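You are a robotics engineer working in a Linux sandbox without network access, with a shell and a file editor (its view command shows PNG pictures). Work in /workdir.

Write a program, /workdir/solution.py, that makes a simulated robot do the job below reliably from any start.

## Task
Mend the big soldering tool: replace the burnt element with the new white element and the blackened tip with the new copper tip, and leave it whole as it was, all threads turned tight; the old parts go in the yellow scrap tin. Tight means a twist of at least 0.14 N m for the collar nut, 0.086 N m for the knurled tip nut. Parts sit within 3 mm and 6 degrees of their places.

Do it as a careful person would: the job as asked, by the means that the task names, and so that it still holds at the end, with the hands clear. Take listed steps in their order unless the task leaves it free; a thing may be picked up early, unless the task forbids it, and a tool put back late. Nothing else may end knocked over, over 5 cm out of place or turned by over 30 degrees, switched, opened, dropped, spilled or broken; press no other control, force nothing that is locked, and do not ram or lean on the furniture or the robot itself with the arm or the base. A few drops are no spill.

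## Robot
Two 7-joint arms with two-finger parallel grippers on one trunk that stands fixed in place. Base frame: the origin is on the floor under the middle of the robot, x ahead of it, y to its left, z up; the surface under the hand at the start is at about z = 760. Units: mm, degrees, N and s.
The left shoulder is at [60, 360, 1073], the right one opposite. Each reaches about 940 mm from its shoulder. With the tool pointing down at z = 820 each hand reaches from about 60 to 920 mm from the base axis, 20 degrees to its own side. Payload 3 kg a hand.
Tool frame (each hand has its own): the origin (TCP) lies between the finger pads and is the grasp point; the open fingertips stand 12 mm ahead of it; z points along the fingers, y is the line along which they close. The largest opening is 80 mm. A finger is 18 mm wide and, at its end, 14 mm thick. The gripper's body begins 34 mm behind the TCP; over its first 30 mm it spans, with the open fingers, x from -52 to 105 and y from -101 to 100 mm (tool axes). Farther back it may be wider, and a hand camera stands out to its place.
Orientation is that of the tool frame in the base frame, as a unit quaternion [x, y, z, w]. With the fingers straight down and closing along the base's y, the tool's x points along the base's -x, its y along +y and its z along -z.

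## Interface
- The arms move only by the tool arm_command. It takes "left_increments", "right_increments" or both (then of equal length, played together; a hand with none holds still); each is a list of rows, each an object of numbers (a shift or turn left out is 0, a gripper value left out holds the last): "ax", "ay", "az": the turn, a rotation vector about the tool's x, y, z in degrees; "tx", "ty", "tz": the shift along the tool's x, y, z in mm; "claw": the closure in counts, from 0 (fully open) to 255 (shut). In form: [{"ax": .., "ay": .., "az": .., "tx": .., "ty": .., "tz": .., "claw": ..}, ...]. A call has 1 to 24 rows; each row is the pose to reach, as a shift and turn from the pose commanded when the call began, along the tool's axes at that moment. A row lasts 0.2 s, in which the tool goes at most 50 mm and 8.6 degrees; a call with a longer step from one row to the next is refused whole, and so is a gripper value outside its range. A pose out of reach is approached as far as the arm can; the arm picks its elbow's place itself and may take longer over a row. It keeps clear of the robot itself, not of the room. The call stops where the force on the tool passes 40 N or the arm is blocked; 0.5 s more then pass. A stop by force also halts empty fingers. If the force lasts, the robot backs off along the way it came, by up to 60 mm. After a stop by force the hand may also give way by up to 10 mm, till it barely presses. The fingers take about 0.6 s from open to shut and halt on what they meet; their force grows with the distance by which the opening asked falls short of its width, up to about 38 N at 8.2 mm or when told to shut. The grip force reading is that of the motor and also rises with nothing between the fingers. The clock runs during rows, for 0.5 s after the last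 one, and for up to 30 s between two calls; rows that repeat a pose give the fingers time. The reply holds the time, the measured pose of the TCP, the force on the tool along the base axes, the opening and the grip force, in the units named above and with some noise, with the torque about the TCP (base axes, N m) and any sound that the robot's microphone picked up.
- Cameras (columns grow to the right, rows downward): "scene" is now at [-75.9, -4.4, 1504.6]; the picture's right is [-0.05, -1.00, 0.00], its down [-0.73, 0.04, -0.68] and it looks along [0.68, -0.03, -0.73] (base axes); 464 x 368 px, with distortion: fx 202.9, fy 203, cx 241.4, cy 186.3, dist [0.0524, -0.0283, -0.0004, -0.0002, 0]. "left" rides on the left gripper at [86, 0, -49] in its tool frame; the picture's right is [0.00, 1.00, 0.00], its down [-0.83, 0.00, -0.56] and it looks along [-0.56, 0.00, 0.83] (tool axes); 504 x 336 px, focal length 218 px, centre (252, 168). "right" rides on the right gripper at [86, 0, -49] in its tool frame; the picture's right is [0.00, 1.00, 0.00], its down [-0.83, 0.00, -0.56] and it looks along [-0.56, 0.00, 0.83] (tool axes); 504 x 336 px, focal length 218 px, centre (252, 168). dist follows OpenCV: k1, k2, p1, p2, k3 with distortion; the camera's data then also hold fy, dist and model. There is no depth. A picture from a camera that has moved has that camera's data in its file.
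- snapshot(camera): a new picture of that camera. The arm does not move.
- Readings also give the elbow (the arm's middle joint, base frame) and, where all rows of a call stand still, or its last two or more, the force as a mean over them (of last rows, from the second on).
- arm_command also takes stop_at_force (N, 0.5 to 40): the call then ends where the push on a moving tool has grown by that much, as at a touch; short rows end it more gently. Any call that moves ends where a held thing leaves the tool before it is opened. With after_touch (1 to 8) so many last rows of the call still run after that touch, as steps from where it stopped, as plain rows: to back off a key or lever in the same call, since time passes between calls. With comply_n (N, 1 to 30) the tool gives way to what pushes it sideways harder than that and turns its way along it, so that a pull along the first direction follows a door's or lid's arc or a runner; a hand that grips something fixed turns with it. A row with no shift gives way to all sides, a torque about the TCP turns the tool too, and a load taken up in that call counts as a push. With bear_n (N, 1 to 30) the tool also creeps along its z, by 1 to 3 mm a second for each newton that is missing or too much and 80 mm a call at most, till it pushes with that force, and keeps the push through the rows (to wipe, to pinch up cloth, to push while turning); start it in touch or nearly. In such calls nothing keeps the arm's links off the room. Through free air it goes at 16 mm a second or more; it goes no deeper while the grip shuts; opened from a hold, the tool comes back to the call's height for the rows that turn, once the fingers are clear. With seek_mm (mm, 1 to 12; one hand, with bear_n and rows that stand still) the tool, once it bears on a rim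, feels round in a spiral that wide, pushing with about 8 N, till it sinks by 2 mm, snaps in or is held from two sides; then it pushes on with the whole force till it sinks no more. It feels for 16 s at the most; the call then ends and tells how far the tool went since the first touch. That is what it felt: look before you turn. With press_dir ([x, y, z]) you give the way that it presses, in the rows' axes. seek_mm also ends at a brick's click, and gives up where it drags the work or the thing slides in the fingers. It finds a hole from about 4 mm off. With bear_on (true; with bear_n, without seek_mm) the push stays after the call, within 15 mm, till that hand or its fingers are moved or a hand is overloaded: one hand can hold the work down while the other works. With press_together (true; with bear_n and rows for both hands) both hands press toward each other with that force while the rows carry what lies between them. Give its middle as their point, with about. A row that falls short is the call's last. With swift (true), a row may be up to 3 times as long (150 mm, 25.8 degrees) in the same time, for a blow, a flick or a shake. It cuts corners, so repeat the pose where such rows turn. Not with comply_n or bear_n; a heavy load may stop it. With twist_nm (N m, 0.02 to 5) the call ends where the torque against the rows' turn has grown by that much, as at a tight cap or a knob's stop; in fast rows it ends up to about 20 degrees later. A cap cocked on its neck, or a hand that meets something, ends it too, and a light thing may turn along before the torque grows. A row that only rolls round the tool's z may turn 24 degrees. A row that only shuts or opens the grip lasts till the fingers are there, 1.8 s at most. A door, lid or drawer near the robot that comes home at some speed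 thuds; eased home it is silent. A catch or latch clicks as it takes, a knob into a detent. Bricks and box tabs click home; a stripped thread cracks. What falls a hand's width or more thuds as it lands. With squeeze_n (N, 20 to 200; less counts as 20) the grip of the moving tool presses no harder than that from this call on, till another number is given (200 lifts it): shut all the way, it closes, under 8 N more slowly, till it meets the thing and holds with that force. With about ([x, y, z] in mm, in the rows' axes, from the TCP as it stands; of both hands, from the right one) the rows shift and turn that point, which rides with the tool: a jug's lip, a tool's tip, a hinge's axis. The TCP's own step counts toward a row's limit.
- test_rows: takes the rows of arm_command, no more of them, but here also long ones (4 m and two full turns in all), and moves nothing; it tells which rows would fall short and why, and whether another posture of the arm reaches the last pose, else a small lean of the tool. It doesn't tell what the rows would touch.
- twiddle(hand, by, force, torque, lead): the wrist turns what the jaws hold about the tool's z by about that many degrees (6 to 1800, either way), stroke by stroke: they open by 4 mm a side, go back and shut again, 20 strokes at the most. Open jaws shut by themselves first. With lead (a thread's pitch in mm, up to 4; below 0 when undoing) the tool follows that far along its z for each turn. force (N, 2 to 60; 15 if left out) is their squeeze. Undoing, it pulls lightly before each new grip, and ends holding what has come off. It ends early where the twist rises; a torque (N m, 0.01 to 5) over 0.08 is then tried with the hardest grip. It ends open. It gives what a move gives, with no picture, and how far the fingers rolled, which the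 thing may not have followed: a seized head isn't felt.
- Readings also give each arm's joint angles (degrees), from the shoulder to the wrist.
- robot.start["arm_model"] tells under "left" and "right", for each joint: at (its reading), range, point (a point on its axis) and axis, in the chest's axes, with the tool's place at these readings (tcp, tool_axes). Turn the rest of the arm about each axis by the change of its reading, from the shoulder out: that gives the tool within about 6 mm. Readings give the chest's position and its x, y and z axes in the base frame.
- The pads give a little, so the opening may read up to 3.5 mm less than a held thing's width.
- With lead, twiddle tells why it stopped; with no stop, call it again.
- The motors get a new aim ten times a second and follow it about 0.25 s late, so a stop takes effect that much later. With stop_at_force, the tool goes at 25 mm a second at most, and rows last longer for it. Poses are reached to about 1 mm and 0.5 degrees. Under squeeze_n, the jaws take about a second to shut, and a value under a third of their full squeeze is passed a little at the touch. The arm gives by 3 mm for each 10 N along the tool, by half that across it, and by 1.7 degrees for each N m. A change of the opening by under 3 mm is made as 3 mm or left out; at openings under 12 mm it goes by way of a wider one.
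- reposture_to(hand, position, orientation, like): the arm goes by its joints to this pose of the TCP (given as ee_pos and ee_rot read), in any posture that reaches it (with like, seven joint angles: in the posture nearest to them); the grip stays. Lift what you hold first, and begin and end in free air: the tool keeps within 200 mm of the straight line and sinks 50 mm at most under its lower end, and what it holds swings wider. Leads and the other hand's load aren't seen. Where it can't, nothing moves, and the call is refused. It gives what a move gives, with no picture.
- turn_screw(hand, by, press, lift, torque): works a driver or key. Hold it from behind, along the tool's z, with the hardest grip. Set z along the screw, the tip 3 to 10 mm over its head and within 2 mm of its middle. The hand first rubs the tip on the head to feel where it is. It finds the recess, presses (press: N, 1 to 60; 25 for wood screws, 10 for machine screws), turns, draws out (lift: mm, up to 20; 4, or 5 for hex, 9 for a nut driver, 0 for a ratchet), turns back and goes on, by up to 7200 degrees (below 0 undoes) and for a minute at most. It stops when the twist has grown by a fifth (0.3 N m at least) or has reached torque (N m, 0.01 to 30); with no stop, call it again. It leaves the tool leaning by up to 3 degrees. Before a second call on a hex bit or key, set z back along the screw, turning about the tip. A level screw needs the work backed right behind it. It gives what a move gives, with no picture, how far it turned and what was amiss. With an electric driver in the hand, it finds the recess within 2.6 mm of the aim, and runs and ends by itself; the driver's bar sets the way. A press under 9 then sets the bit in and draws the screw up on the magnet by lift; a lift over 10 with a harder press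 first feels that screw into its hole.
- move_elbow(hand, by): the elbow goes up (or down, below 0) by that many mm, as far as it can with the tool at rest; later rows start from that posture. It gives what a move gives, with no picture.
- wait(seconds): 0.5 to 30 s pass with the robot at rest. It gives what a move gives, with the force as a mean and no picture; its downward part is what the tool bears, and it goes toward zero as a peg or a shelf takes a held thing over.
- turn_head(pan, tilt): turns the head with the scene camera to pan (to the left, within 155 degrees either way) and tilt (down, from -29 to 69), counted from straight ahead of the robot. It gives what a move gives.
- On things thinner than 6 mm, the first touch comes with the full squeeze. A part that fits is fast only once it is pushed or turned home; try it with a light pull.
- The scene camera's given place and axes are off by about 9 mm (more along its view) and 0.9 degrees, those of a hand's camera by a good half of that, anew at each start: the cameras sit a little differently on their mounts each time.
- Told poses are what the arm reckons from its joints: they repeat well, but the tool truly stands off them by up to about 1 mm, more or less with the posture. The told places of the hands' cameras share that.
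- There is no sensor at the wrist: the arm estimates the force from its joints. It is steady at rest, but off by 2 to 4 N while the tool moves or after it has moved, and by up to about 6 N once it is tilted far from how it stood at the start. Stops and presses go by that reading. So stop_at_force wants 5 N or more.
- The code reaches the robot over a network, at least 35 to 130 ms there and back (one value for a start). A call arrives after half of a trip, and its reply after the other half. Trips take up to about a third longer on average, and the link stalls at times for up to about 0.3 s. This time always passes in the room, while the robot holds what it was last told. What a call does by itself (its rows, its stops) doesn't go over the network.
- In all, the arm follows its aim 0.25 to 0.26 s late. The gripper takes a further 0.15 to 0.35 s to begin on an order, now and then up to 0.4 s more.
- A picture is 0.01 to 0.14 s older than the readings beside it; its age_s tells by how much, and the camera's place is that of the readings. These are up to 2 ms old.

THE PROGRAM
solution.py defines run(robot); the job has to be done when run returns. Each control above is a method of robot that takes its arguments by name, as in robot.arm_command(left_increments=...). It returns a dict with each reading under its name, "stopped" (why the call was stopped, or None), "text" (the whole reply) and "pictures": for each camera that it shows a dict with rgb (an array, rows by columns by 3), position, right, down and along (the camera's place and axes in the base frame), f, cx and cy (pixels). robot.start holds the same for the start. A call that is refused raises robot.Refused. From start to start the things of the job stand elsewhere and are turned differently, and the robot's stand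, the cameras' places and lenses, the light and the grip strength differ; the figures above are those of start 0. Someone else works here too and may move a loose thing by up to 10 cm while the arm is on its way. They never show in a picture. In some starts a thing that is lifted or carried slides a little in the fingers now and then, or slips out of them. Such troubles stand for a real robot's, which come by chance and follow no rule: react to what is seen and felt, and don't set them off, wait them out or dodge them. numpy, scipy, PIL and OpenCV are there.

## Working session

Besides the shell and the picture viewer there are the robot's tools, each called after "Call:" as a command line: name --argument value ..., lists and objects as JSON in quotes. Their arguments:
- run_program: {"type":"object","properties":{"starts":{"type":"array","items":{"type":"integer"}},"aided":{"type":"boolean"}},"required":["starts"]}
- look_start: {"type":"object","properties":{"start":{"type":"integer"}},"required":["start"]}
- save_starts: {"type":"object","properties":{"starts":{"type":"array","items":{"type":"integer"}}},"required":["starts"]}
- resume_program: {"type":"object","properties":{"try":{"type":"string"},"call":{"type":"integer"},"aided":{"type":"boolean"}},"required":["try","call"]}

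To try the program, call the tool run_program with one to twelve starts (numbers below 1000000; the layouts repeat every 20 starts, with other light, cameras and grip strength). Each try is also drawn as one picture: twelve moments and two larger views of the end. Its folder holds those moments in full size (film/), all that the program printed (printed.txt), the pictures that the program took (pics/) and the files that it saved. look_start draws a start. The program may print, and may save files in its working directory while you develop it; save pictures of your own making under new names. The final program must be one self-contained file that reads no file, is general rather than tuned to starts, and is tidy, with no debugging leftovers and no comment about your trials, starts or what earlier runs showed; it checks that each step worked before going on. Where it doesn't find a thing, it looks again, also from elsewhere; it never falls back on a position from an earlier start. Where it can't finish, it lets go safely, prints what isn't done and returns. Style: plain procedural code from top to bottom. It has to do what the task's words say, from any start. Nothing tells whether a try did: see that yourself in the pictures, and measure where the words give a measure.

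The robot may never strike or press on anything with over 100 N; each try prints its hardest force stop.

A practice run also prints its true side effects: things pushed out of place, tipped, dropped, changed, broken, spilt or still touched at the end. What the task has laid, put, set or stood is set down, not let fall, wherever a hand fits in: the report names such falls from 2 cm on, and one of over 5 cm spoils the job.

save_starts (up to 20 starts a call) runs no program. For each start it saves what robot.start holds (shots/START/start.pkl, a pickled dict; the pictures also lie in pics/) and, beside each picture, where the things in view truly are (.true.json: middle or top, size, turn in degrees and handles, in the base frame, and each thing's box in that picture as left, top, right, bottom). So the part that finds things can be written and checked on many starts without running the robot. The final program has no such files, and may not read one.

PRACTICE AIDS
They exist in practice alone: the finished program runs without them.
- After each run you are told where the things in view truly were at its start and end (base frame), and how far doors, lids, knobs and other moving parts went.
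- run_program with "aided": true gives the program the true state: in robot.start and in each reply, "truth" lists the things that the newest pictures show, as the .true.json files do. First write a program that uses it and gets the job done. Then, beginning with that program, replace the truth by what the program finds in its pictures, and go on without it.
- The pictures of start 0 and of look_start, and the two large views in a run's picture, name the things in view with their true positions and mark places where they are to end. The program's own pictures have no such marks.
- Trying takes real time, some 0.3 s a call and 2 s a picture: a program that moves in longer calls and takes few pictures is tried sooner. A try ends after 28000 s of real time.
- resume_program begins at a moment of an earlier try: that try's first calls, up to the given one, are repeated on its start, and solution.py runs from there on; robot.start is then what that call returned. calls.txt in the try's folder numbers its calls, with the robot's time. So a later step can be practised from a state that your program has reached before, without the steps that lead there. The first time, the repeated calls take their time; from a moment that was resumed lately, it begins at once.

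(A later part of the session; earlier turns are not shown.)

```bash
cd /workdir && cat src/e_parts.py
```

```text
# ---------------------------------------------------------------- handling parts

def hand_for(foot, yaw):
    """Where the TCP must be for the held part to stand at foot."""
    return foot - attitude(yaw) @ S["held foot"]


def held_foot():
    return S["pos"] + S["rot"] @ S["held foot"]


def release():
    jaws(min(S["width"] + 16, 80))


def take(name):
    """Grip a part and lift it to travel height. Tells what was amiss: "missed", "stuck" or None."""
    part = PARTS[name]
    opening = part["width"] + 16
    if name in S["places"]:
        foot, yaw = find_again(name)
    else:
        foot, yaw = on_tool(part["seat"]), S["usual yaw"]
        over_tool(part["seat"] + part["grip"] + 30, yaw, opening)
    point = foot + part["grip"] * UP
    settle(point + 22 * UP, yaw)
    blocked = move(point, yaw, 0, step=5, stop_at_force=8)
    if blocked or abs(jaws(0) - part["width"]) > 2.2:
        log("MISSED", name, blocked, S["width"])  #DBG
        jaws(opening)
        rise()
        return "missed"
    S["holding"] = name
    S["held foot"] = S["rot"].T @ (foot - S["pos"]) * [1, 0, 1]
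    dbg_held("grip")  #DBG
    start = S["aim"]
    for height, step in ((6, 1), (40, 4)):
        if move(start + height * UP, step=step, stop_at_force=part["pull"]):
            log("STUCK", name, S["pos"] - start)  #DBG
            move(start, step=1.25, stop_at_force=part["pull"] + 5)
            jaws(opening)
            return "stuck"
    go(above(start, TRAVEL), step=25)
    S["places"].pop(name, None)
    S["built in"].discard(name)
    return None


def check_hold():
    """See whether the part has slid in the fingers, and allow for it. Gives the picture."""
    shape = shape_of(S["holding"])
    if S["holding"] in ("barrel", "head"):
        shape = HANGING_COLLAR + shape[3:]
    view = look(S["aim"], S["yaw"])
    height, match = height_of([view], shape, held_foot(), 14)
    slid = held_foot()[2] - height
    log("HOLD", S["holding"], "%.1f %.2f" % (slid, match))  #DBG
    if abs(slid) > 2.5 and match > SURE_MATCH:
        S["held foot"][2] += slid
    dbg_held("look")  #DBG
    return view


def lower(foot, yaw, lead):
    """Bring the held part down by touch. Gives how far it stopped above foot."""
    point = hand_for(foot, yaw)
    go(level(point, S["aim"][2]), yaw, 0)
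    go(point + (lead + 20) * UP)
    adopt_measured()
    settle(point + (lead + 8) * UP, yaw)
    if not move(point + 3 * UP, step=1.25, stop_at_force=6):
        move(point - 8 * UP, step=1, stop_at_force=5)
    dbg_held("down %.1f" % (S["pos"][2] - point[2]))  #DBG
    return S["pos"][2] - point[2]


def spot_is_free(name, foot):
    gaps = [np.linalg.norm((foot - other)[:2]) for other in S["places"].values()]
    return min(gaps, default=99) > 38 and beyond_tin(foot) > 28 and free_yaw(name, foot) is not None


def park(name):
    """Stand the held part on a free spot beside the stand."""
    for forward, aside in SPOTS:
        foot = on_tool(0) + forward * heading(S["ahead"]) - aside * S["rack side"] * heading(S["ahead"] + 90)
        if not spot_is_free(name, foot):
            continue
        go(above(foot, TRAVEL), free_yaw(name, foot), 0)
        tin, tin_yaw, match = spot_tin([check_hold()], foot, 130)
        if match > TIN_MATCH and np.linalg.norm(tin - foot) < 110:
            S["tin"], S["tin yaw"] = tin, tin_yaw
        if spot_is_free(name, foot) and -5 < lower(foot, free_yaw(name, foot), 26 if name in ("barrel", "head") else 0) < 12:
            S["places"][name] = above(held_foot(), 0)
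            release()
            rise()
            return True
        rise()
    raise GiveUp(f"there is no free spot for the {name}")


def feel_in(name, yaw):
    """Lower the held part onto its seat, feeling for the way where it catches. Tells whether it got there."""
    foot = on_tool(PARTS[name]["seat"])
    high = lower(foot, yaw, PARTS[name]["lead"])
    for forward, aside in NUDGES:
        if high < 3.5:
            break
        log("CAUGHT", name, "%.1f" % high)  #DBG
        if name in ("tip nut", "sleeve", "spacer"):
            send([{}, {}], (S["aim"], S["aim_rot"], yaw, 0), bear_n=8, seek_mm=3)
            adopt_measured()
        if held_foot()[2] - foot[2] > high - 3:
            point = hand_for(foot + forward * heading(yaw) + aside * heading(yaw + 90), yaw)
            go(S["aim"] + 5 * UP, step=2.5)
            settle(level(point, S["aim"][2]), yaw)
        move(level(S["aim"], hand_for(foot, yaw)[2] - 8), step=1, stop_at_force=5)
        high = held_foot()[2] - foot[2]
        dbg_held("again %.1f" % high)  #DBG
    return -6 < high < 3.5


def build_in(name):
    """Put the held part in its place on the tool. Tells whether it is seen there."""
    seat, shape, yaw = PARTS[name]["seat"], shape_of(name), S["usual yaw"]
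    go(on_tool(TRAVEL), yaw, 0)
    check_hold()
    if not feel_in(name, yaw):
        go(on_tool(TRAVEL), step=10)
        park(name)
        return False
    release()
    over = on_tool(seat + shape[-1][1] + 45)
    go(over)
    for turn in (0, 70):
        height, match = height_of([look(over, yaw + turn)], shape, on_tool(seat), 4)
        log("BUILT", name, "%.1f %.2f" % (height - on_tool(seat)[2], match), dbg_true(name, on_tool(seat)))  #DBG
        if match > 0.08:
            S["built in"].add(name)
            return True
    return False


def press_element():
    """Push the element into its catch with the shut fingertips."""
    top = PARTS["new element"]["seat"] + shape_of("new element")[-1][1] + 12
    over_tool(top + 30, S["usual yaw"])
    jaws(0)
    for _ in range(3):
        settle(on_tool(top + 10), S["usual yaw"])
        if not move(on_tool(top - 6), step=1, stop_at_force=5):
            raise GiveUp("the white element is not in its socket")
        move(S["aim"] - 18 * UP, step=0.8, stop_at_force=31)
        go(on_tool(top + 25), step=5)
        if not S["popped"]:
            return


def tin_approach(length):
    """A leaning pose of the hand from which a rod tips over along the tin, and that the arm can take."""
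    choices = []
    for turn in (0, 10, -10, 20, -20, 30, -30):
        for yaw in S["tin yaw"] + turn + 180 * np.arange(-2, 3):
            for tilt in (-30, -20):
                point = S["tin"] + 4 * UP - 25 * heading(yaw) - length * attitude(yaw, tilt)[:, 2]
                gap = clearance(point, yaw, tilt, apart_from="tin")
                if wrist_can(yaw) and gap > 6:
                    choices.append((min(gap, 25) - 0.2 * abs(turn) - 0.5 * (tilt + 30), point, yaw, tilt))
    for _, point, yaw, tilt in sorted(choices, key=lambda choice: -choice[0]):
        route = [(above(point, TRAVEL), (S["yaw"] + yaw) / 2, 0), (above(point, TRAVEL), yaw, 0),
                 (above(point, 205), yaw, tilt / 2), (above(point, 135), yaw, tilt), (point, yaw, tilt)]
        if "fall short" not in S["robot"].test_rows(right_increments=rows_for(route))["text"]:
            return point, yaw, tilt
    raise GiveUp("the scrap tin cannot be reached")


def more_in_tin():
    """Tells whether another part has come to lie in the tin."""
    for _ in range(2):
        filling = find_tin()
        if filling > S["scrap"] + 100:
            S["scrap"] = filling
            return True
    return False


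def scrap(name):
    """Lay the held rod into the tin."""
    for _ in range(4):
        find_tin()
        point, yaw, tilt = tin_approach(S["held foot"][2])
        go(above(point, TRAVEL), yaw, 0)
        tin, tin_yaw, match = spot_tin([look(above(point, 130), yaw, tilt)], S["tin"], 130)
        log("TIN2", tin - S["tin"], tin_yaw, "%.2f" % match, yaw, tilt)  #DBG
        if match > 0.35 and np.linalg.norm(tin - S["tin"]) < 14 and abs(wrap(tin_yaw - S["tin yaw"], 180)) < 15:
            if not move(point + 12 * UP, step=5, stop_at_force=6):
                move(point - 8 * UP, step=1, stop_at_force=5)
            log("TIN3", S["pos"] - point)  #DBG
            if S["pos"][2] - point[2] < 16:
                jaws(30)
                if not more_in_tin():
                    S["doubts"].append(f"the {name} is not to be seen in the tin")
                return True
    raise GiveUp("the way into the scrap tin is blocked")


def transfer(name, deliver, loosen=None):
    """Take a part and deliver it; after a slip, find it and begin again."""
    troubles = []
    for _ in range(8):
        try:
            troubles.append(take(name))
            if troubles[-1] is None and deliver(name):
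                return
        except Dropped:
            log("DROPPED", name, S["pos"], dbg_true(name, S["pos"]))  #DBG
            troubles.append("dropped")
            if np.linalg.norm((S["pos"] - S["axis"])[:2]) > 12:
                S["places"][name] = above(held_foot(), 0)
            else:
                S["places"].pop(name, None)
            jaws(PARTS[name]["width"] + 16)
            rise()
            if deliver is scrap and more_in_tin():
                S["places"].pop(name, None)
                return
        if troubles[-1] == "stuck" and loosen and name not in S["places"]:
            loosen()
        if troubles[-2:] == ["missed", "missed"]:
            S["places"][name] = search(name, S["places"].get(name, on_tool(0)))
            S["built in"].discard(name)
    raise GiveUp(f"the {name} could not be moved")
```

```bash
cd /workdir && cat src/f_job.py src/z_debug.py dev/nuttest.py dev/build.sh
```

```text
# ---------------------------------------------------------------- the tip nut

def turn_nut(way, presses, height):
    """Half turns of the tip nut, way 1 undoing; pressing on it keeps the barrel from spinning along."""
    yaw = S["radial"] + 70 - 90 * way
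    over_tool(215, yaw, 32)
    for press in presses:
        settle(on_tool(height + PARTS["tip nut"]["grip"]), yaw)
        if abs(jaws(0) - PARTS["tip nut"]["width"]) > 2.2:
            raise GiveUp("the tip nut is not on the tool")
        roll(180 * way, bear_n=press)
        jaws(32)
        height = min(max(height + 0.5 * way, NUT_FOOT), PARTS["tip nut"]["seat"])
        go(above(S["aim"], height + PARTS["tip nut"]["grip"] + 1))
        roll(-180 * way)


def undo_nut():
    dbg_begin()  #DBG
    turn_nut(1, [25] + [10] * 8, NUT_FOOT)


def undo_nut_further():
    turn_nut(1, [30, 15, 10], NUT_FOOT + 2)


def tighten_nut():
    """Screw the tip nut down, tighten it against the pressed barrel, and see that it is as low as it was."""
    high = PARTS["tip nut"]["seat"] - NUT_FOOT
    for allowed in (1.3, 1.8, 2.3):
        turn_nut(-1, [8] * math.ceil(2 * high + 1.5) + [24, 24], NUT_FOOT + high)
        seen, match = height_of(look_round_tool(), NUT_ON_TOOL, on_tool(NUT_FOOT))
        high = seen - S["nut height"]
        log("NUT", "%.1f %.2f" % (high, match), dbg_true("tip nut", on_tool(NUT_FOOT)))  #DBG
        if high < allowed:
            S["built in"] = {"new element", "spacer", "head"}
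            return
    raise GiveUp("the tip nut does not go down its thread")


# ---------------------------------------------------------------- the collar nut

def at_collar(turn, lift, back=0.0):
    """The pose for gripping the collar from the side, turn counted from the line of the arm."""
    yaw = S["radial"] + turn
    point = on_tool(COLLAR_FOOT + 23 + lift) + 3 * heading(yaw)
    return point - back * attitude(yaw, COLLAR_TILT)[:, 2], yaw, COLLAR_TILT


def swing(turn, begin_lift, end_lift, **options):
    """Swing the hand round the collar to that turn."""
    first = S["yaw"] - S["radial"]
    count = max(1, math.ceil(abs(turn - first) / 7))
    return follow([at_collar(first + (turn - first) * share, begin_lift + (end_lift - begin_lift) * share)
                   for share in np.arange(1, count + 1) / count], **options)


def collar_lift():
    """Look at the collar from the side. Gives how far it stands above where it was first seen."""
    view = look(*at_collar(SWING_MIDDLE, 0, 70), opening=58)
    height, match = height_of([view], COLLAR_ON_TOOL, on_tool(COLLAR_FOOT + 3), 9)
    log("COLLAR", "%.1f %.2f" % (height - S["table"], match), dbg_true("collar", on_tool(COLLAR_FOOT)))  #DBG
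    return min(max(height - S.setdefault("collar height", height), 0), COLLAR_TRAVEL)


def face_collar():
    point, yaw, tilt = at_collar(SWING_MIDDLE, 0, 70)
    rise()
    go(above(point, TRAVEL), yaw, 0)
    go(above(point, TRAVEL), yaw, tilt)


def close_in(lift):
    go(*at_collar(SWING_MIDDLE, lift, 20))
    adopt_measured()
    go(*at_collar(SWING_MIDDLE, lift), step=5, stop_at_force=12)


def grip_collar():
    if abs(jaws(0) - 39) > 3:
        raise GiveUp("the collar nut is not between the fingers")


def leave_collar():
    jaws(58)
    go(*at_collar(S["yaw"] - S["radial"], 0, 70))
    go(above(S["aim"], TRAVEL))
    rise()


def undo_collar():
    """Unscrew the collar until a light pull lifts it."""
    face_collar()
    lift = collar_lift()
    close_in(lift)
    for _ in range(28):
        swing(SWING_BEGIN, lift, lift)
        grip_collar()
        raised = min(COLLAR_TRAVEL, lift + (SWING_END - SWING_BEGIN) / 180)
        swing(SWING_END, lift, raised)
        if lift >= COLLAR_TRAVEL:
            if not move(S["aim"] + 4 * UP, step=1, stop_at_force=8):
                move(S["aim"] - 4 * UP, step=1, stop_at_force=6)
                leave_collar()
                return
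            move(*at_collar(SWING_END, lift))
        lift = raised
        jaws(54)
    raise GiveUp("the collar nut does not come free")


def tighten_collar():
    """Screw the collar down until it resists three grips in a row, and see that it is as low as it was."""
    face_collar()
    lift = collar_lift()
    for _ in range(3):
        to_go, resisted = 180 * lift + 450, 0
        close_in(lift)
        while to_go > 0 and resisted < 3:
            swing(SWING_END, lift, lift)
            grip_collar()
            stopped = swing(SWING_BEGIN, lift, max(0, lift - (SWING_END - SWING_BEGIN) / 180), twist_nm=0.6)
            turned = SWING_END + S["radial"] - S["yaw"]
            to_go, lift = to_go - turned, max(0, lift - turned / 180)
            resisted = resisted + 1 if stopped else 0
            if stopped:
                # The hand eases back after such a stop, so the collar is nipped up again before it is let go.
                swing(S["yaw"] - S["radial"] - 13, lift, lift)
            log("TIGHTEN", "%d" % to_go, resisted, S["reply"]["right_moment"], dbg_true("collar", on_tool(COLLAR_FOOT)))  #DBG
            jaws(54)
        swing(SWING_MIDDLE, lift, lift)
        lift = collar_lift()
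        if lift < 1.5:
            leave_collar()
            return
    raise GiveUp("the collar nut does not go down its thread")


# ---------------------------------------------------------------- the job

def close_up():
    """Tighten the collar over an element that sits in its catch. Work on the tip nut can jolt it out."""
    for again in (False, True):
        if again:
            undo_collar()
        for _ in range(3):
            if S["popped"]:
                transfer("head", park, undo_collar)
                press_element()
                transfer("head", build_in)
        tighten_collar()
        if not S["popped"]:
            return
    S["doubts"].append("the white element is in its place but was heard to leave its catch")


def withdraw():
    go(above(S["aim"], TRAVEL + 100))


def let_go():
    """Set down what the hand holds and take the hand clear."""
    try:
        if S["tilt"] < -50 and S["aim"][2] - S["table"] < 150:
            leave_collar()
        if S["holding"]:
            rise()
            park(S["holding"])
    except (GiveUp, Dropped, S["robot"].Refused) as trouble:
        print(f"The part could not be set aside: {trouble}.")
    try:
        if S["holding"]:
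            S["holding"] = None
            move(above(S["aim"], 14), step=1.25, stop_at_force=6)
        release()
        rise()
    except (GiveUp, S["robot"].Refused) as trouble:
        print(f"The hand could not be lifted clear: {trouble}.")


def run(robot):
    begin(robot)
    steps = [
        ("find the tool and the parts", survey),
        ("undo the tip nut", undo_nut),
        ("take off the tip nut", transfer, "tip nut", park, undo_nut_further),
        ("take off the sleeve", transfer, "sleeve", park),
        ("scrap the blackened tip", transfer, "old tip", scrap),
        ("undo the collar nut", undo_collar),
        ("lift off barrel, shield and collar", transfer, "barrel", park, undo_collar),
        ("take off the spacer", transfer, "spacer", park),
        ("scrap the burnt element", transfer, "old element", scrap),
        ("fit the white element", transfer, "new element", build_in),
        ("push the element home", press_element),
        ("put back the spacer", transfer, "spacer", build_in),
        ("put back barrel, shield and collar", transfer, "barrel", build_in),
        ("fit the copper tip", transfer, "new tip", build_in),
        ("put back the sleeve", transfer, "sleeve", build_in),
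        ("put back the tip nut", transfer, "tip nut", build_in),
        ("tighten the tip nut", tighten_nut),
        ("tighten the collar nut", close_up),
        ("take the hand clear", withdraw),
    ]
    for done, (title, step, *details) in enumerate(steps):
        log("STEP", title)  #DBG
        try:
            step(*details)
        except (GiveUp, robot.Refused) as trouble:
            log("GIVEUP", trouble)  #DBG
            let_go()
            print(f"Stopped because {trouble}. Not done: " + "; ".join(step[0] for step in steps[done:]) + ".")
            break
    else:
        dbg_end()  #DBG
        print("The soldering tool is mended, with both nuts tight.")
    for doubt in S["doubts"]:
        print(f"In doubt: {doubt}.")

np.set_printoptions(precision=1, suppress=True, linewidth=250)
import sys as _sys, time as _time, pickle as _pickle
_LOG = open('log.txt', 'w'); _D = {'n': 0}; _T = {}; _PK = open('views.pk', 'wb')
_NM = {'tip nut':'knurled tip nut','sleeve':'tip sleeve','old tip':'blackened tip','barrel':'steel barrel','spacer':'ceramic spacer','old element':'burnt element','new element':'white element','new tip':'copper tip','collar':'collar nut','head':'steel barrel'}
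def log(*a): print('  #', *a, file=_LOG, flush=True)
def _out(*a): print(*a, file=_LOG, flush=True)
def dbg_truth(r):
    t = r.get('truth', []); t = t['things'] if isinstance(t, dict) else t; o = []
    for x in t:
        n = x['name']
        if 'size' in x and 'centre' in x and 'dispenser' not in n:
            _T[n] = dict(x, n=_D['n'])
            s = '%s:%d,%d,%d-%d/%d/%d' % (n.split()[-1] if 'element' not in n and n[-3:] not in ('tip','nut') else n.split()[0], *x['centre'][:2], *x['foot_top_z'], x['yaw'], x['tilt'])
            if _D.get(n) != s: o.append(s)
            _D[n] = s
    if o: _out('      T', ' '.join(o))
def dbg_true(name, foot):
    x = _T.get(_NM[name])
    if not x: return ''
    return 'true%s %s yaw %d tilt %d' % ('' if x['n'] == _D['n'] else '(old)', np.r_[x['centre'][:2], x['foot_top_z'][0]] - foot, x['yaw'], x['tilt'])
def dbg_held(tag):
    x = _T.get(_NM[S['holding']])
    if not x: return log('HELD', S['holding'], tag, S['held foot'])
    log('HELD', S['holding'], tag, S['held foot'], 'true-est' + ('' if x['n'] == _D['n'] else '(old)'), S['rot'].T @ (np.r_[x['centre'][:2], x['foot_top_z'][0]] - held_foot()), 'tilt', x['tilt'])
def _who():
    fr = _sys._getframe(2); names = []
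    while fr and len(names) < 3:
        if fr.f_code.co_name not in ('send', 'follow', 'move', 'go', '<listcomp>', '<lambda>', 'photo'): names.append(fr.f_code.co_name)
        if fr.f_code.co_name == 'run': break
        fr = fr.f_back
    return '<'.join(names)
def dbg_move(rows, options):
    r = S['reply']; _D['n'] += 1
    f = lambda v: ','.join('%g' % round(x, 2) for x in v)
    _out(_D['n'], _who(), 'p', f(S['pos']), 'y%.0f t%.0f' % (S['yaw'], S['tilt']), 'e', f(np.round(S['pos'] - S['aim'], 1)), 'er', f(np.round(Rotation.from_matrix(S['rot'] @ S['aim_rot'].T).as_rotvec(degrees=True), 1)),
        'F', f(r['right_ft_force']), 'M', f(r['right_moment']), 'w', S['width'], 'g', r['right_finger_force'], *['%s=%s' % kv for kv in options.items()])
    for l in r['text'].split('\n'):
        if not l.startswith(('t:', 'left_', 'right_', 'chest', 'head', 'pictures', 'left joints', 'right joints', 'truth', 'stops so far')): _out('     |', l[:110])
    dbg_truth(r)
def dbg_snap(reply, cam):
    _D['n'] += 1; who = _who(); _out(_D['n'], 'snap', cam, who); dbg_truth(reply)
    p = dict(reply['pictures'][cam]); p['png'] = cv2.imencode('.png', p.pop('rgb'))[1]
    _pickle.dump(dict(p, n=_D['n'], cam=cam, who=who, S={k: v for k, v in S.items() if k not in ('robot', 'reply')}, truth=dict(_T)), _PK); _PK.flush()
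def dbg_end():
    pass
def dbg_begin():
    pass

def nut_test(tag):
    yaw = S['radial'] - 20; look_round_tool(); over_tool(215, yaw, 32); o = []
    rel = lambda: (_T['knurled tip nut']['yaw'], _T['steel barrel']['yaw'])
    for press in (3, 6, 9, 12, 15, 18, 22, 26):
        settle(on_tool(NUT_FOOT + 20.6), yaw); jaws(0); a = rel()
        roll(30, bear_n=press); b = rel(); jaws(32); go(above(S['aim'], NUT_FOOT + 21.6)); roll(-30)
        d = wrap((b[0] - a[0]) - (b[1] - a[1])); o.append('%d:%d/%d' % (press, d, wrap(b[1] - a[1])))
        if d > 20: break
    print(tag, 'press:nut-barrel/barrel', *o)
def dbg_begin(): nut_test('before')
def dbg_end(): log('END'); photo(); nut_test('after')
#!/bin/bash
cd /workdir
if [ "$1" = final ]; then cat src/[a-y]_*.py | grep -v '#DBG' > solution.py; else cat src/[a-y]_*.py src/z_debug.py > solution.py; fi
python3 -m py_compile solution.py && rm -rf __pycache__ && wc -l solution.py
```

Call:
run_program --starts '[40,45,47,48]' --aided true

```text
start 40: the program ran to its end; ended at 1280 s after 821 calls; force stops 2, the hardest at 44 N; side effects: none; picture: runs/034_start40/film.png
truly, at the start (base frame, mm): steel barrel middle [566.0, -142.0, 907.0], turned -135.0 degrees; vented heat shield middle [566.0, -142.0, 894.0], turned -135.0 degrees; copper tip middle [686.0, -64.0, 790.0], turned 45.0 degrees; tip sleeve middle [566.0, -142.0, 949.0], turned -135.0 degrees; white element middle [658.0, -92.0, 793.0], turned 45.0 degrees; collar nut middle [566.0, -142.0, 867.0], turned -135.0 degrees; knurled tip nut middle [566.0, -142.0, 936.0], turned -135.0 degrees; blackened tip middle [566.0, -142.0, 951.0], turned -135.0 degrees; scrap top [534.0, -53.0, 764.0], turned 58.0 degrees; dispenser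 cold tap lever middle [902.0, -89.0, 1021.0], turned to -0.0 degrees (shut 0.0, open 25.0); dispenser hot tap lever middle [980.0, -12.0, 1021.0], turned to -0.0 degrees (shut 0.0, open 25.0); yellow scrap tin middle [534.0, -53.0, 771.0], turned 58.0 degrees
truly, at the end (base frame, mm): steel barrel middle [566.0, -142.0, 907.0], turned -45.0 degrees; vented heat shield middle [566.0, -142.0, 894.0], turned -37.0 degrees; copper tip middle [566.0, -142.0, 951.0], turned 49.0 degrees; tip sleeve middle [565.0, -142.0, 949.0], turned -54.0 degrees; white element middle [566.0, -142.0, 883.0], turned -75.0 degrees; collar nut middle [566.0, -142.0, 872.0], turned 61.0 degrees; knurled tip nut middle [566.0, -142.0, 936.0], turned 161.0 degrees; scrap top [534.0, -53.0, 764.0], turned 58.0 degrees; yellow scrap tin middle [534.0, -53.0, 771.0], turned 58.0 degrees; soldering tool leaflet middle [691.0, -305.0, 888.0], turned -135.0 degrees; dispenser cold tap lever middle [902.0, -89.0, 1021.0], turned to -0.0 degrees (shut 0.0, open 25.0)
truly, parts that move: dispenser cold tap lever turns from 0 (shut) to 25 (open) degrees: -0 at the start, -0 to -0 on the way, -0 at the end; dispenser hot tap lever turns from 0 (shut) to 25 (open) degrees: -0 at the start, -0 to -0 on the way, -0 at the end
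before press:nut-barrel/barrel 3:0/28 6:5/25 9:11/20 12:26/5
The part could not be set aside: a move was stopped: out of reach.
The hand could not be lifted clear: a move was stopped: out of reach.
Stopped because a move was stopped: out of reach. Not done: tighten the collar nut; take the hand clear.

start 45: the program ran to its end; ended at 1585 s after 1043 calls; force stops 1, the hardest at 40 N; side effects: none; picture: runs/034_start45/film.png
truly, at the start (base frame, mm): steel barrel middle [530.0, -35.0, 907.0], turned -135.0 degrees; vented heat shield middle [530.0, -35.0, 894.0], turned -135.0 degrees; copper tip middle [651.0, 42.0, 790.0], turned 45.0 degrees; tip sleeve middle [530.0, -35.0, 949.0], turned -135.0 degrees; white element middle [622.0, 14.0, 793.0], turned 45.0 degrees; collar nut middle [530.0, -35.0, 867.0], turned -135.0 degrees; knurled tip nut middle [530.0, -35.0, 936.0], turned -135.0 degrees; blackened tip middle [530.0, -35.0, 951.0], turned -135.0 degrees; scrap top [523.0, 73.0, 764.0], turned -174.0 degrees; soldering tool leaflet middle [655.0, -199.0, 888.0], turned -135.0 degrees; dispenser cold tap lever middle [867.0, 17.0, 1021.0], turned to -0.0 degrees (shut 0.0, open 25.0)
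truly, at the end (base frame, mm): steel barrel middle [531.0, -35.0, 907.0], turned 151.0 degrees; vented heat shield middle [530.0, -36.0, 894.0], turned 164.0 degrees; copper tip middle [531.0, -35.0, 951.0], turned -87.0 degrees; tip sleeve middle [532.0, -35.0, 949.0], turned -73.0 degrees; white element middle [531.0, -35.0, 883.0], turned -31.0 degrees; collar nut middle [530.0, -35.0, 867.0], turned -114.0 degrees; knurled tip nut middle [531.0, -35.0, 936.0], turned -28.0 degrees; burnt element middle [505.0, 61.0, 770.0], turned -117.0 degrees; blackened tip middle [516.0, 85.0, 769.0], turned -120.0 degrees; scrap top [523.0, 73.0, 764.0], turned -174.0 degrees; yellow scrap tin middle [523.0, 73.0, 771.0], turned -174.0 degrees; soldering tool leaflet middle [655.0, -199.0, 888.0], turned -135.0 degrees; dispenser cold tap lever middle [867.0, 17.0, 1021.0], turned to -0.0 degrees (shut 0.0, open 25.0); dispenser hot tap lever middle [945.0, 95.0, 1021.0], turned to -0.0 degrees (shut 0.0, open 25.0)
truly, parts that move: dispenser cold tap lever turns from 0 (shut) to 25 (open) degrees: -0 at the start, -0 to -0 on the way, -0 at the end; dispenser hot tap lever turns from 0 (shut) to 25 (open) degrees: -0 at the start, -0 to -0 on the way, -0 at the end
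before press:nut-barrel/barrel 3:0/30 6:18/13 9:27/2
after press:nut-barrel/barrel 3:1/24 6:0/30 9:0/30 12:0/23 15:0/17 18:1/29 22:1/13 26:1/28
The soldering tool is mended, with both nuts tight.

start 47: the program ran to its end; ended at 1223 s after 814 calls; force stops 2, the hardest at 52 N; side effects: none; picture: runs/034_start47/film.png
truly, at the start (base frame, mm): steel barrel middle [566.0, -142.0, 907.0], turned -135.0 degrees; vented heat shield middle [566.0, -142.0, 894.0], turned -135.0 degrees; copper tip middle [686.0, -64.0, 790.0], turned 45.0 degrees; tip sleeve middle [566.0, -142.0, 949.0], turned -135.0 degrees; white element middle [658.0, -92.0, 793.0], turned 45.0 degrees; collar nut middle [566.0, -142.0, 867.0], turned -135.0 degrees; knurled tip nut middle [566.0, -142.0, 936.0], turned -135.0 degrees; blackened tip middle [566.0, -142.0, 951.0], turned -135.0 degrees; scrap top [631.0, 20.0, 764.0], turned -135.0 degrees; soldering tool leaflet middle [691.0, -305.0, 888.0], turned -135.0 degrees; yellow scrap tin middle [631.0, 20.0, 771.0], turned -135.0 degrees; black plant pot middle [976.0, -484.0, 1055.0], turned 50.0 degrees; black plant pot middle [976.0, -484.0, 1035.0], turned 50.0 degrees; black plant pot middle [976.0, -484.0, 1025.0], turned 110.0 degrees; black plant pot middle [976.0, -484.0, 1015.0], turned 80.0 degrees; black plant pot middle [976.0, -484.0, 1006.0], turned 50.0 degrees
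truly, at the end (base frame, mm): steel barrel middle [566.0, -142.0, 907.0], turned -24.0 degrees; vented heat shield middle [566.0, -142.0, 894.0], turned -7.0 degrees; copper tip middle [566.0, -142.0, 951.0], turned 81.0 degrees; tip sleeve middle [566.0, -142.0, 949.0], turned -21.0 degrees; white element middle [566.0, -142.0, 883.0], turned -57.0 degrees; collar nut middle [566.0, -142.0, 873.0], turned -101.0 degrees; knurled tip nut middle [566.0, -142.0, 936.0], turned 173.0 degrees; burnt element middle [612.0, 41.0, 770.0], turned 152.0 degrees; blackened tip middle [643.0, 33.0, 769.0], turned -40.0 degrees; scrap top [631.0, 20.0, 764.0], turned -135.0 degrees; soldering tool leaflet middle [691.0, -305.0, 888.0], turned -135.0 degrees; yellow scrap tin middle [631.0, 20.0, 771.0], turned -135.0 degrees; dispenser cold tap lever middle [902.0, -89.0, 1021.0], turned to -0.0 degrees (shut 0.0, open 25.0)
truly, parts that move: dispenser cold tap lever turns from 0 (shut) to 25 (open) degrees: -0 at the start, -0 to -0 on the way, -0 at the end; dispenser hot tap lever turns from 0 (shut) to 25 (open) degrees: -0 at the start, -0 to -0 on the way, -0 at the end
before press:nut-barrel/barrel 3:0/29 6:0/30 9:20/11 12:29/1
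Stopped because the collar nut is not between the fingers. Not done: tighten the collar nut; take the hand clear.

start 48: the program ran to its end; ended at 1358 s after 924 calls; force stops 1, the hardest at 40 N; side effects: none; picture: runs/034_start48/film.png
truly, at the start (base frame, mm): steel barrel middle [450.0, -150.0, 907.0], turned -90.0 degrees; vented heat shield middle [450.0, -150.0, 894.0], turned -90.0 degrees; copper tip middle [480.0, -10.0, 790.0], turned 90.0 degrees; tip sleeve middle [450.0, -150.0, 949.0], turned -90.0 degrees; white element middle [480.0, -50.0, 793.0], turned 90.0 degrees; collar nut middle [450.0, -150.0, 867.0], turned -90.0 degrees; knurled tip nut middle [450.0, -150.0, 936.0], turned -90.0 degrees; blackened tip middle [450.0, -150.0, 951.0], turned -90.0 degrees; scrap top [421.0, 60.0, 764.0], turned 89.0 degrees; dispenser cold tap lever middle [651.0, 125.0, 1021.0], turned to -0.0 degrees (shut 0.0, open 25.0); dispenser hot tap lever middle [651.0, 235.0, 1021.0], turned to -0.0 degrees (shut 0.0, open 25.0); white water dispenser middle [768.0, 180.0, 1056.0], turned 90.0 degrees; soldering tool leaflet middle [654.0, -177.0, 888.0], turned -90.0 degrees
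truly, at the end (base frame, mm): steel barrel middle [451.0, -150.0, 907.0], turned -138.0 degrees; vented heat shield middle [450.0, -150.0, 894.0], turned -136.0 degrees; copper tip middle [451.0, -150.0, 951.0], turned -39.0 degrees; tip sleeve middle [451.0, -150.0, 949.0], turned -133.0 degrees; white element middle [451.0, -150.0, 883.0], turned -59.0 degrees; collar nut middle [450.0, -150.0, 867.0], turned 96.0 degrees; knurled tip nut middle [451.0, -150.0, 936.0], turned 93.0 degrees; burnt element middle [397.0, 68.0, 770.0], turned 180.0 degrees; blackened tip middle [422.0, 75.0, 769.0], turned -2.0 degrees; scrap top [421.0, 60.0, 764.0], turned 89.0 degrees; soldering tool leaflet middle [654.0, -177.0, 888.0], turned -90.0 degrees; yellow scrap tin middle [421.0, 60.0, 771.0], turned 89.0 degrees; dispenser cold tap lever middle [651.0, 125.0, 1021.0], turned to -0.0 degrees (shut 0.0, open 25.0); dispenser hot tap lever middle [651.0, 235.0, 1021.0], turned to -0.0 degrees (shut 0.0, open 25.0)
truly, parts that move: dispenser cold tap lever turns from 0 (shut) to 25 (open) degrees: -0 at the start, -0 to -0 on the way, -0 at the end; dispenser hot tap lever turns from 0 (shut) to 25 (open) degrees: -0 at the start, -0 to -0 on the way, -0 at the end
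before press:nut-barrel/barrel 3:0/29 6:2/27 9:6/25 12:16/14 15:29/1
after press:nut-barrel/barrel 3:0/26 6:-1/31 9:1/30 12:0/29 15:0/17 18:0/30 22:10/20 26:20/9
The soldering tool is mended, with both nuts tight.
```

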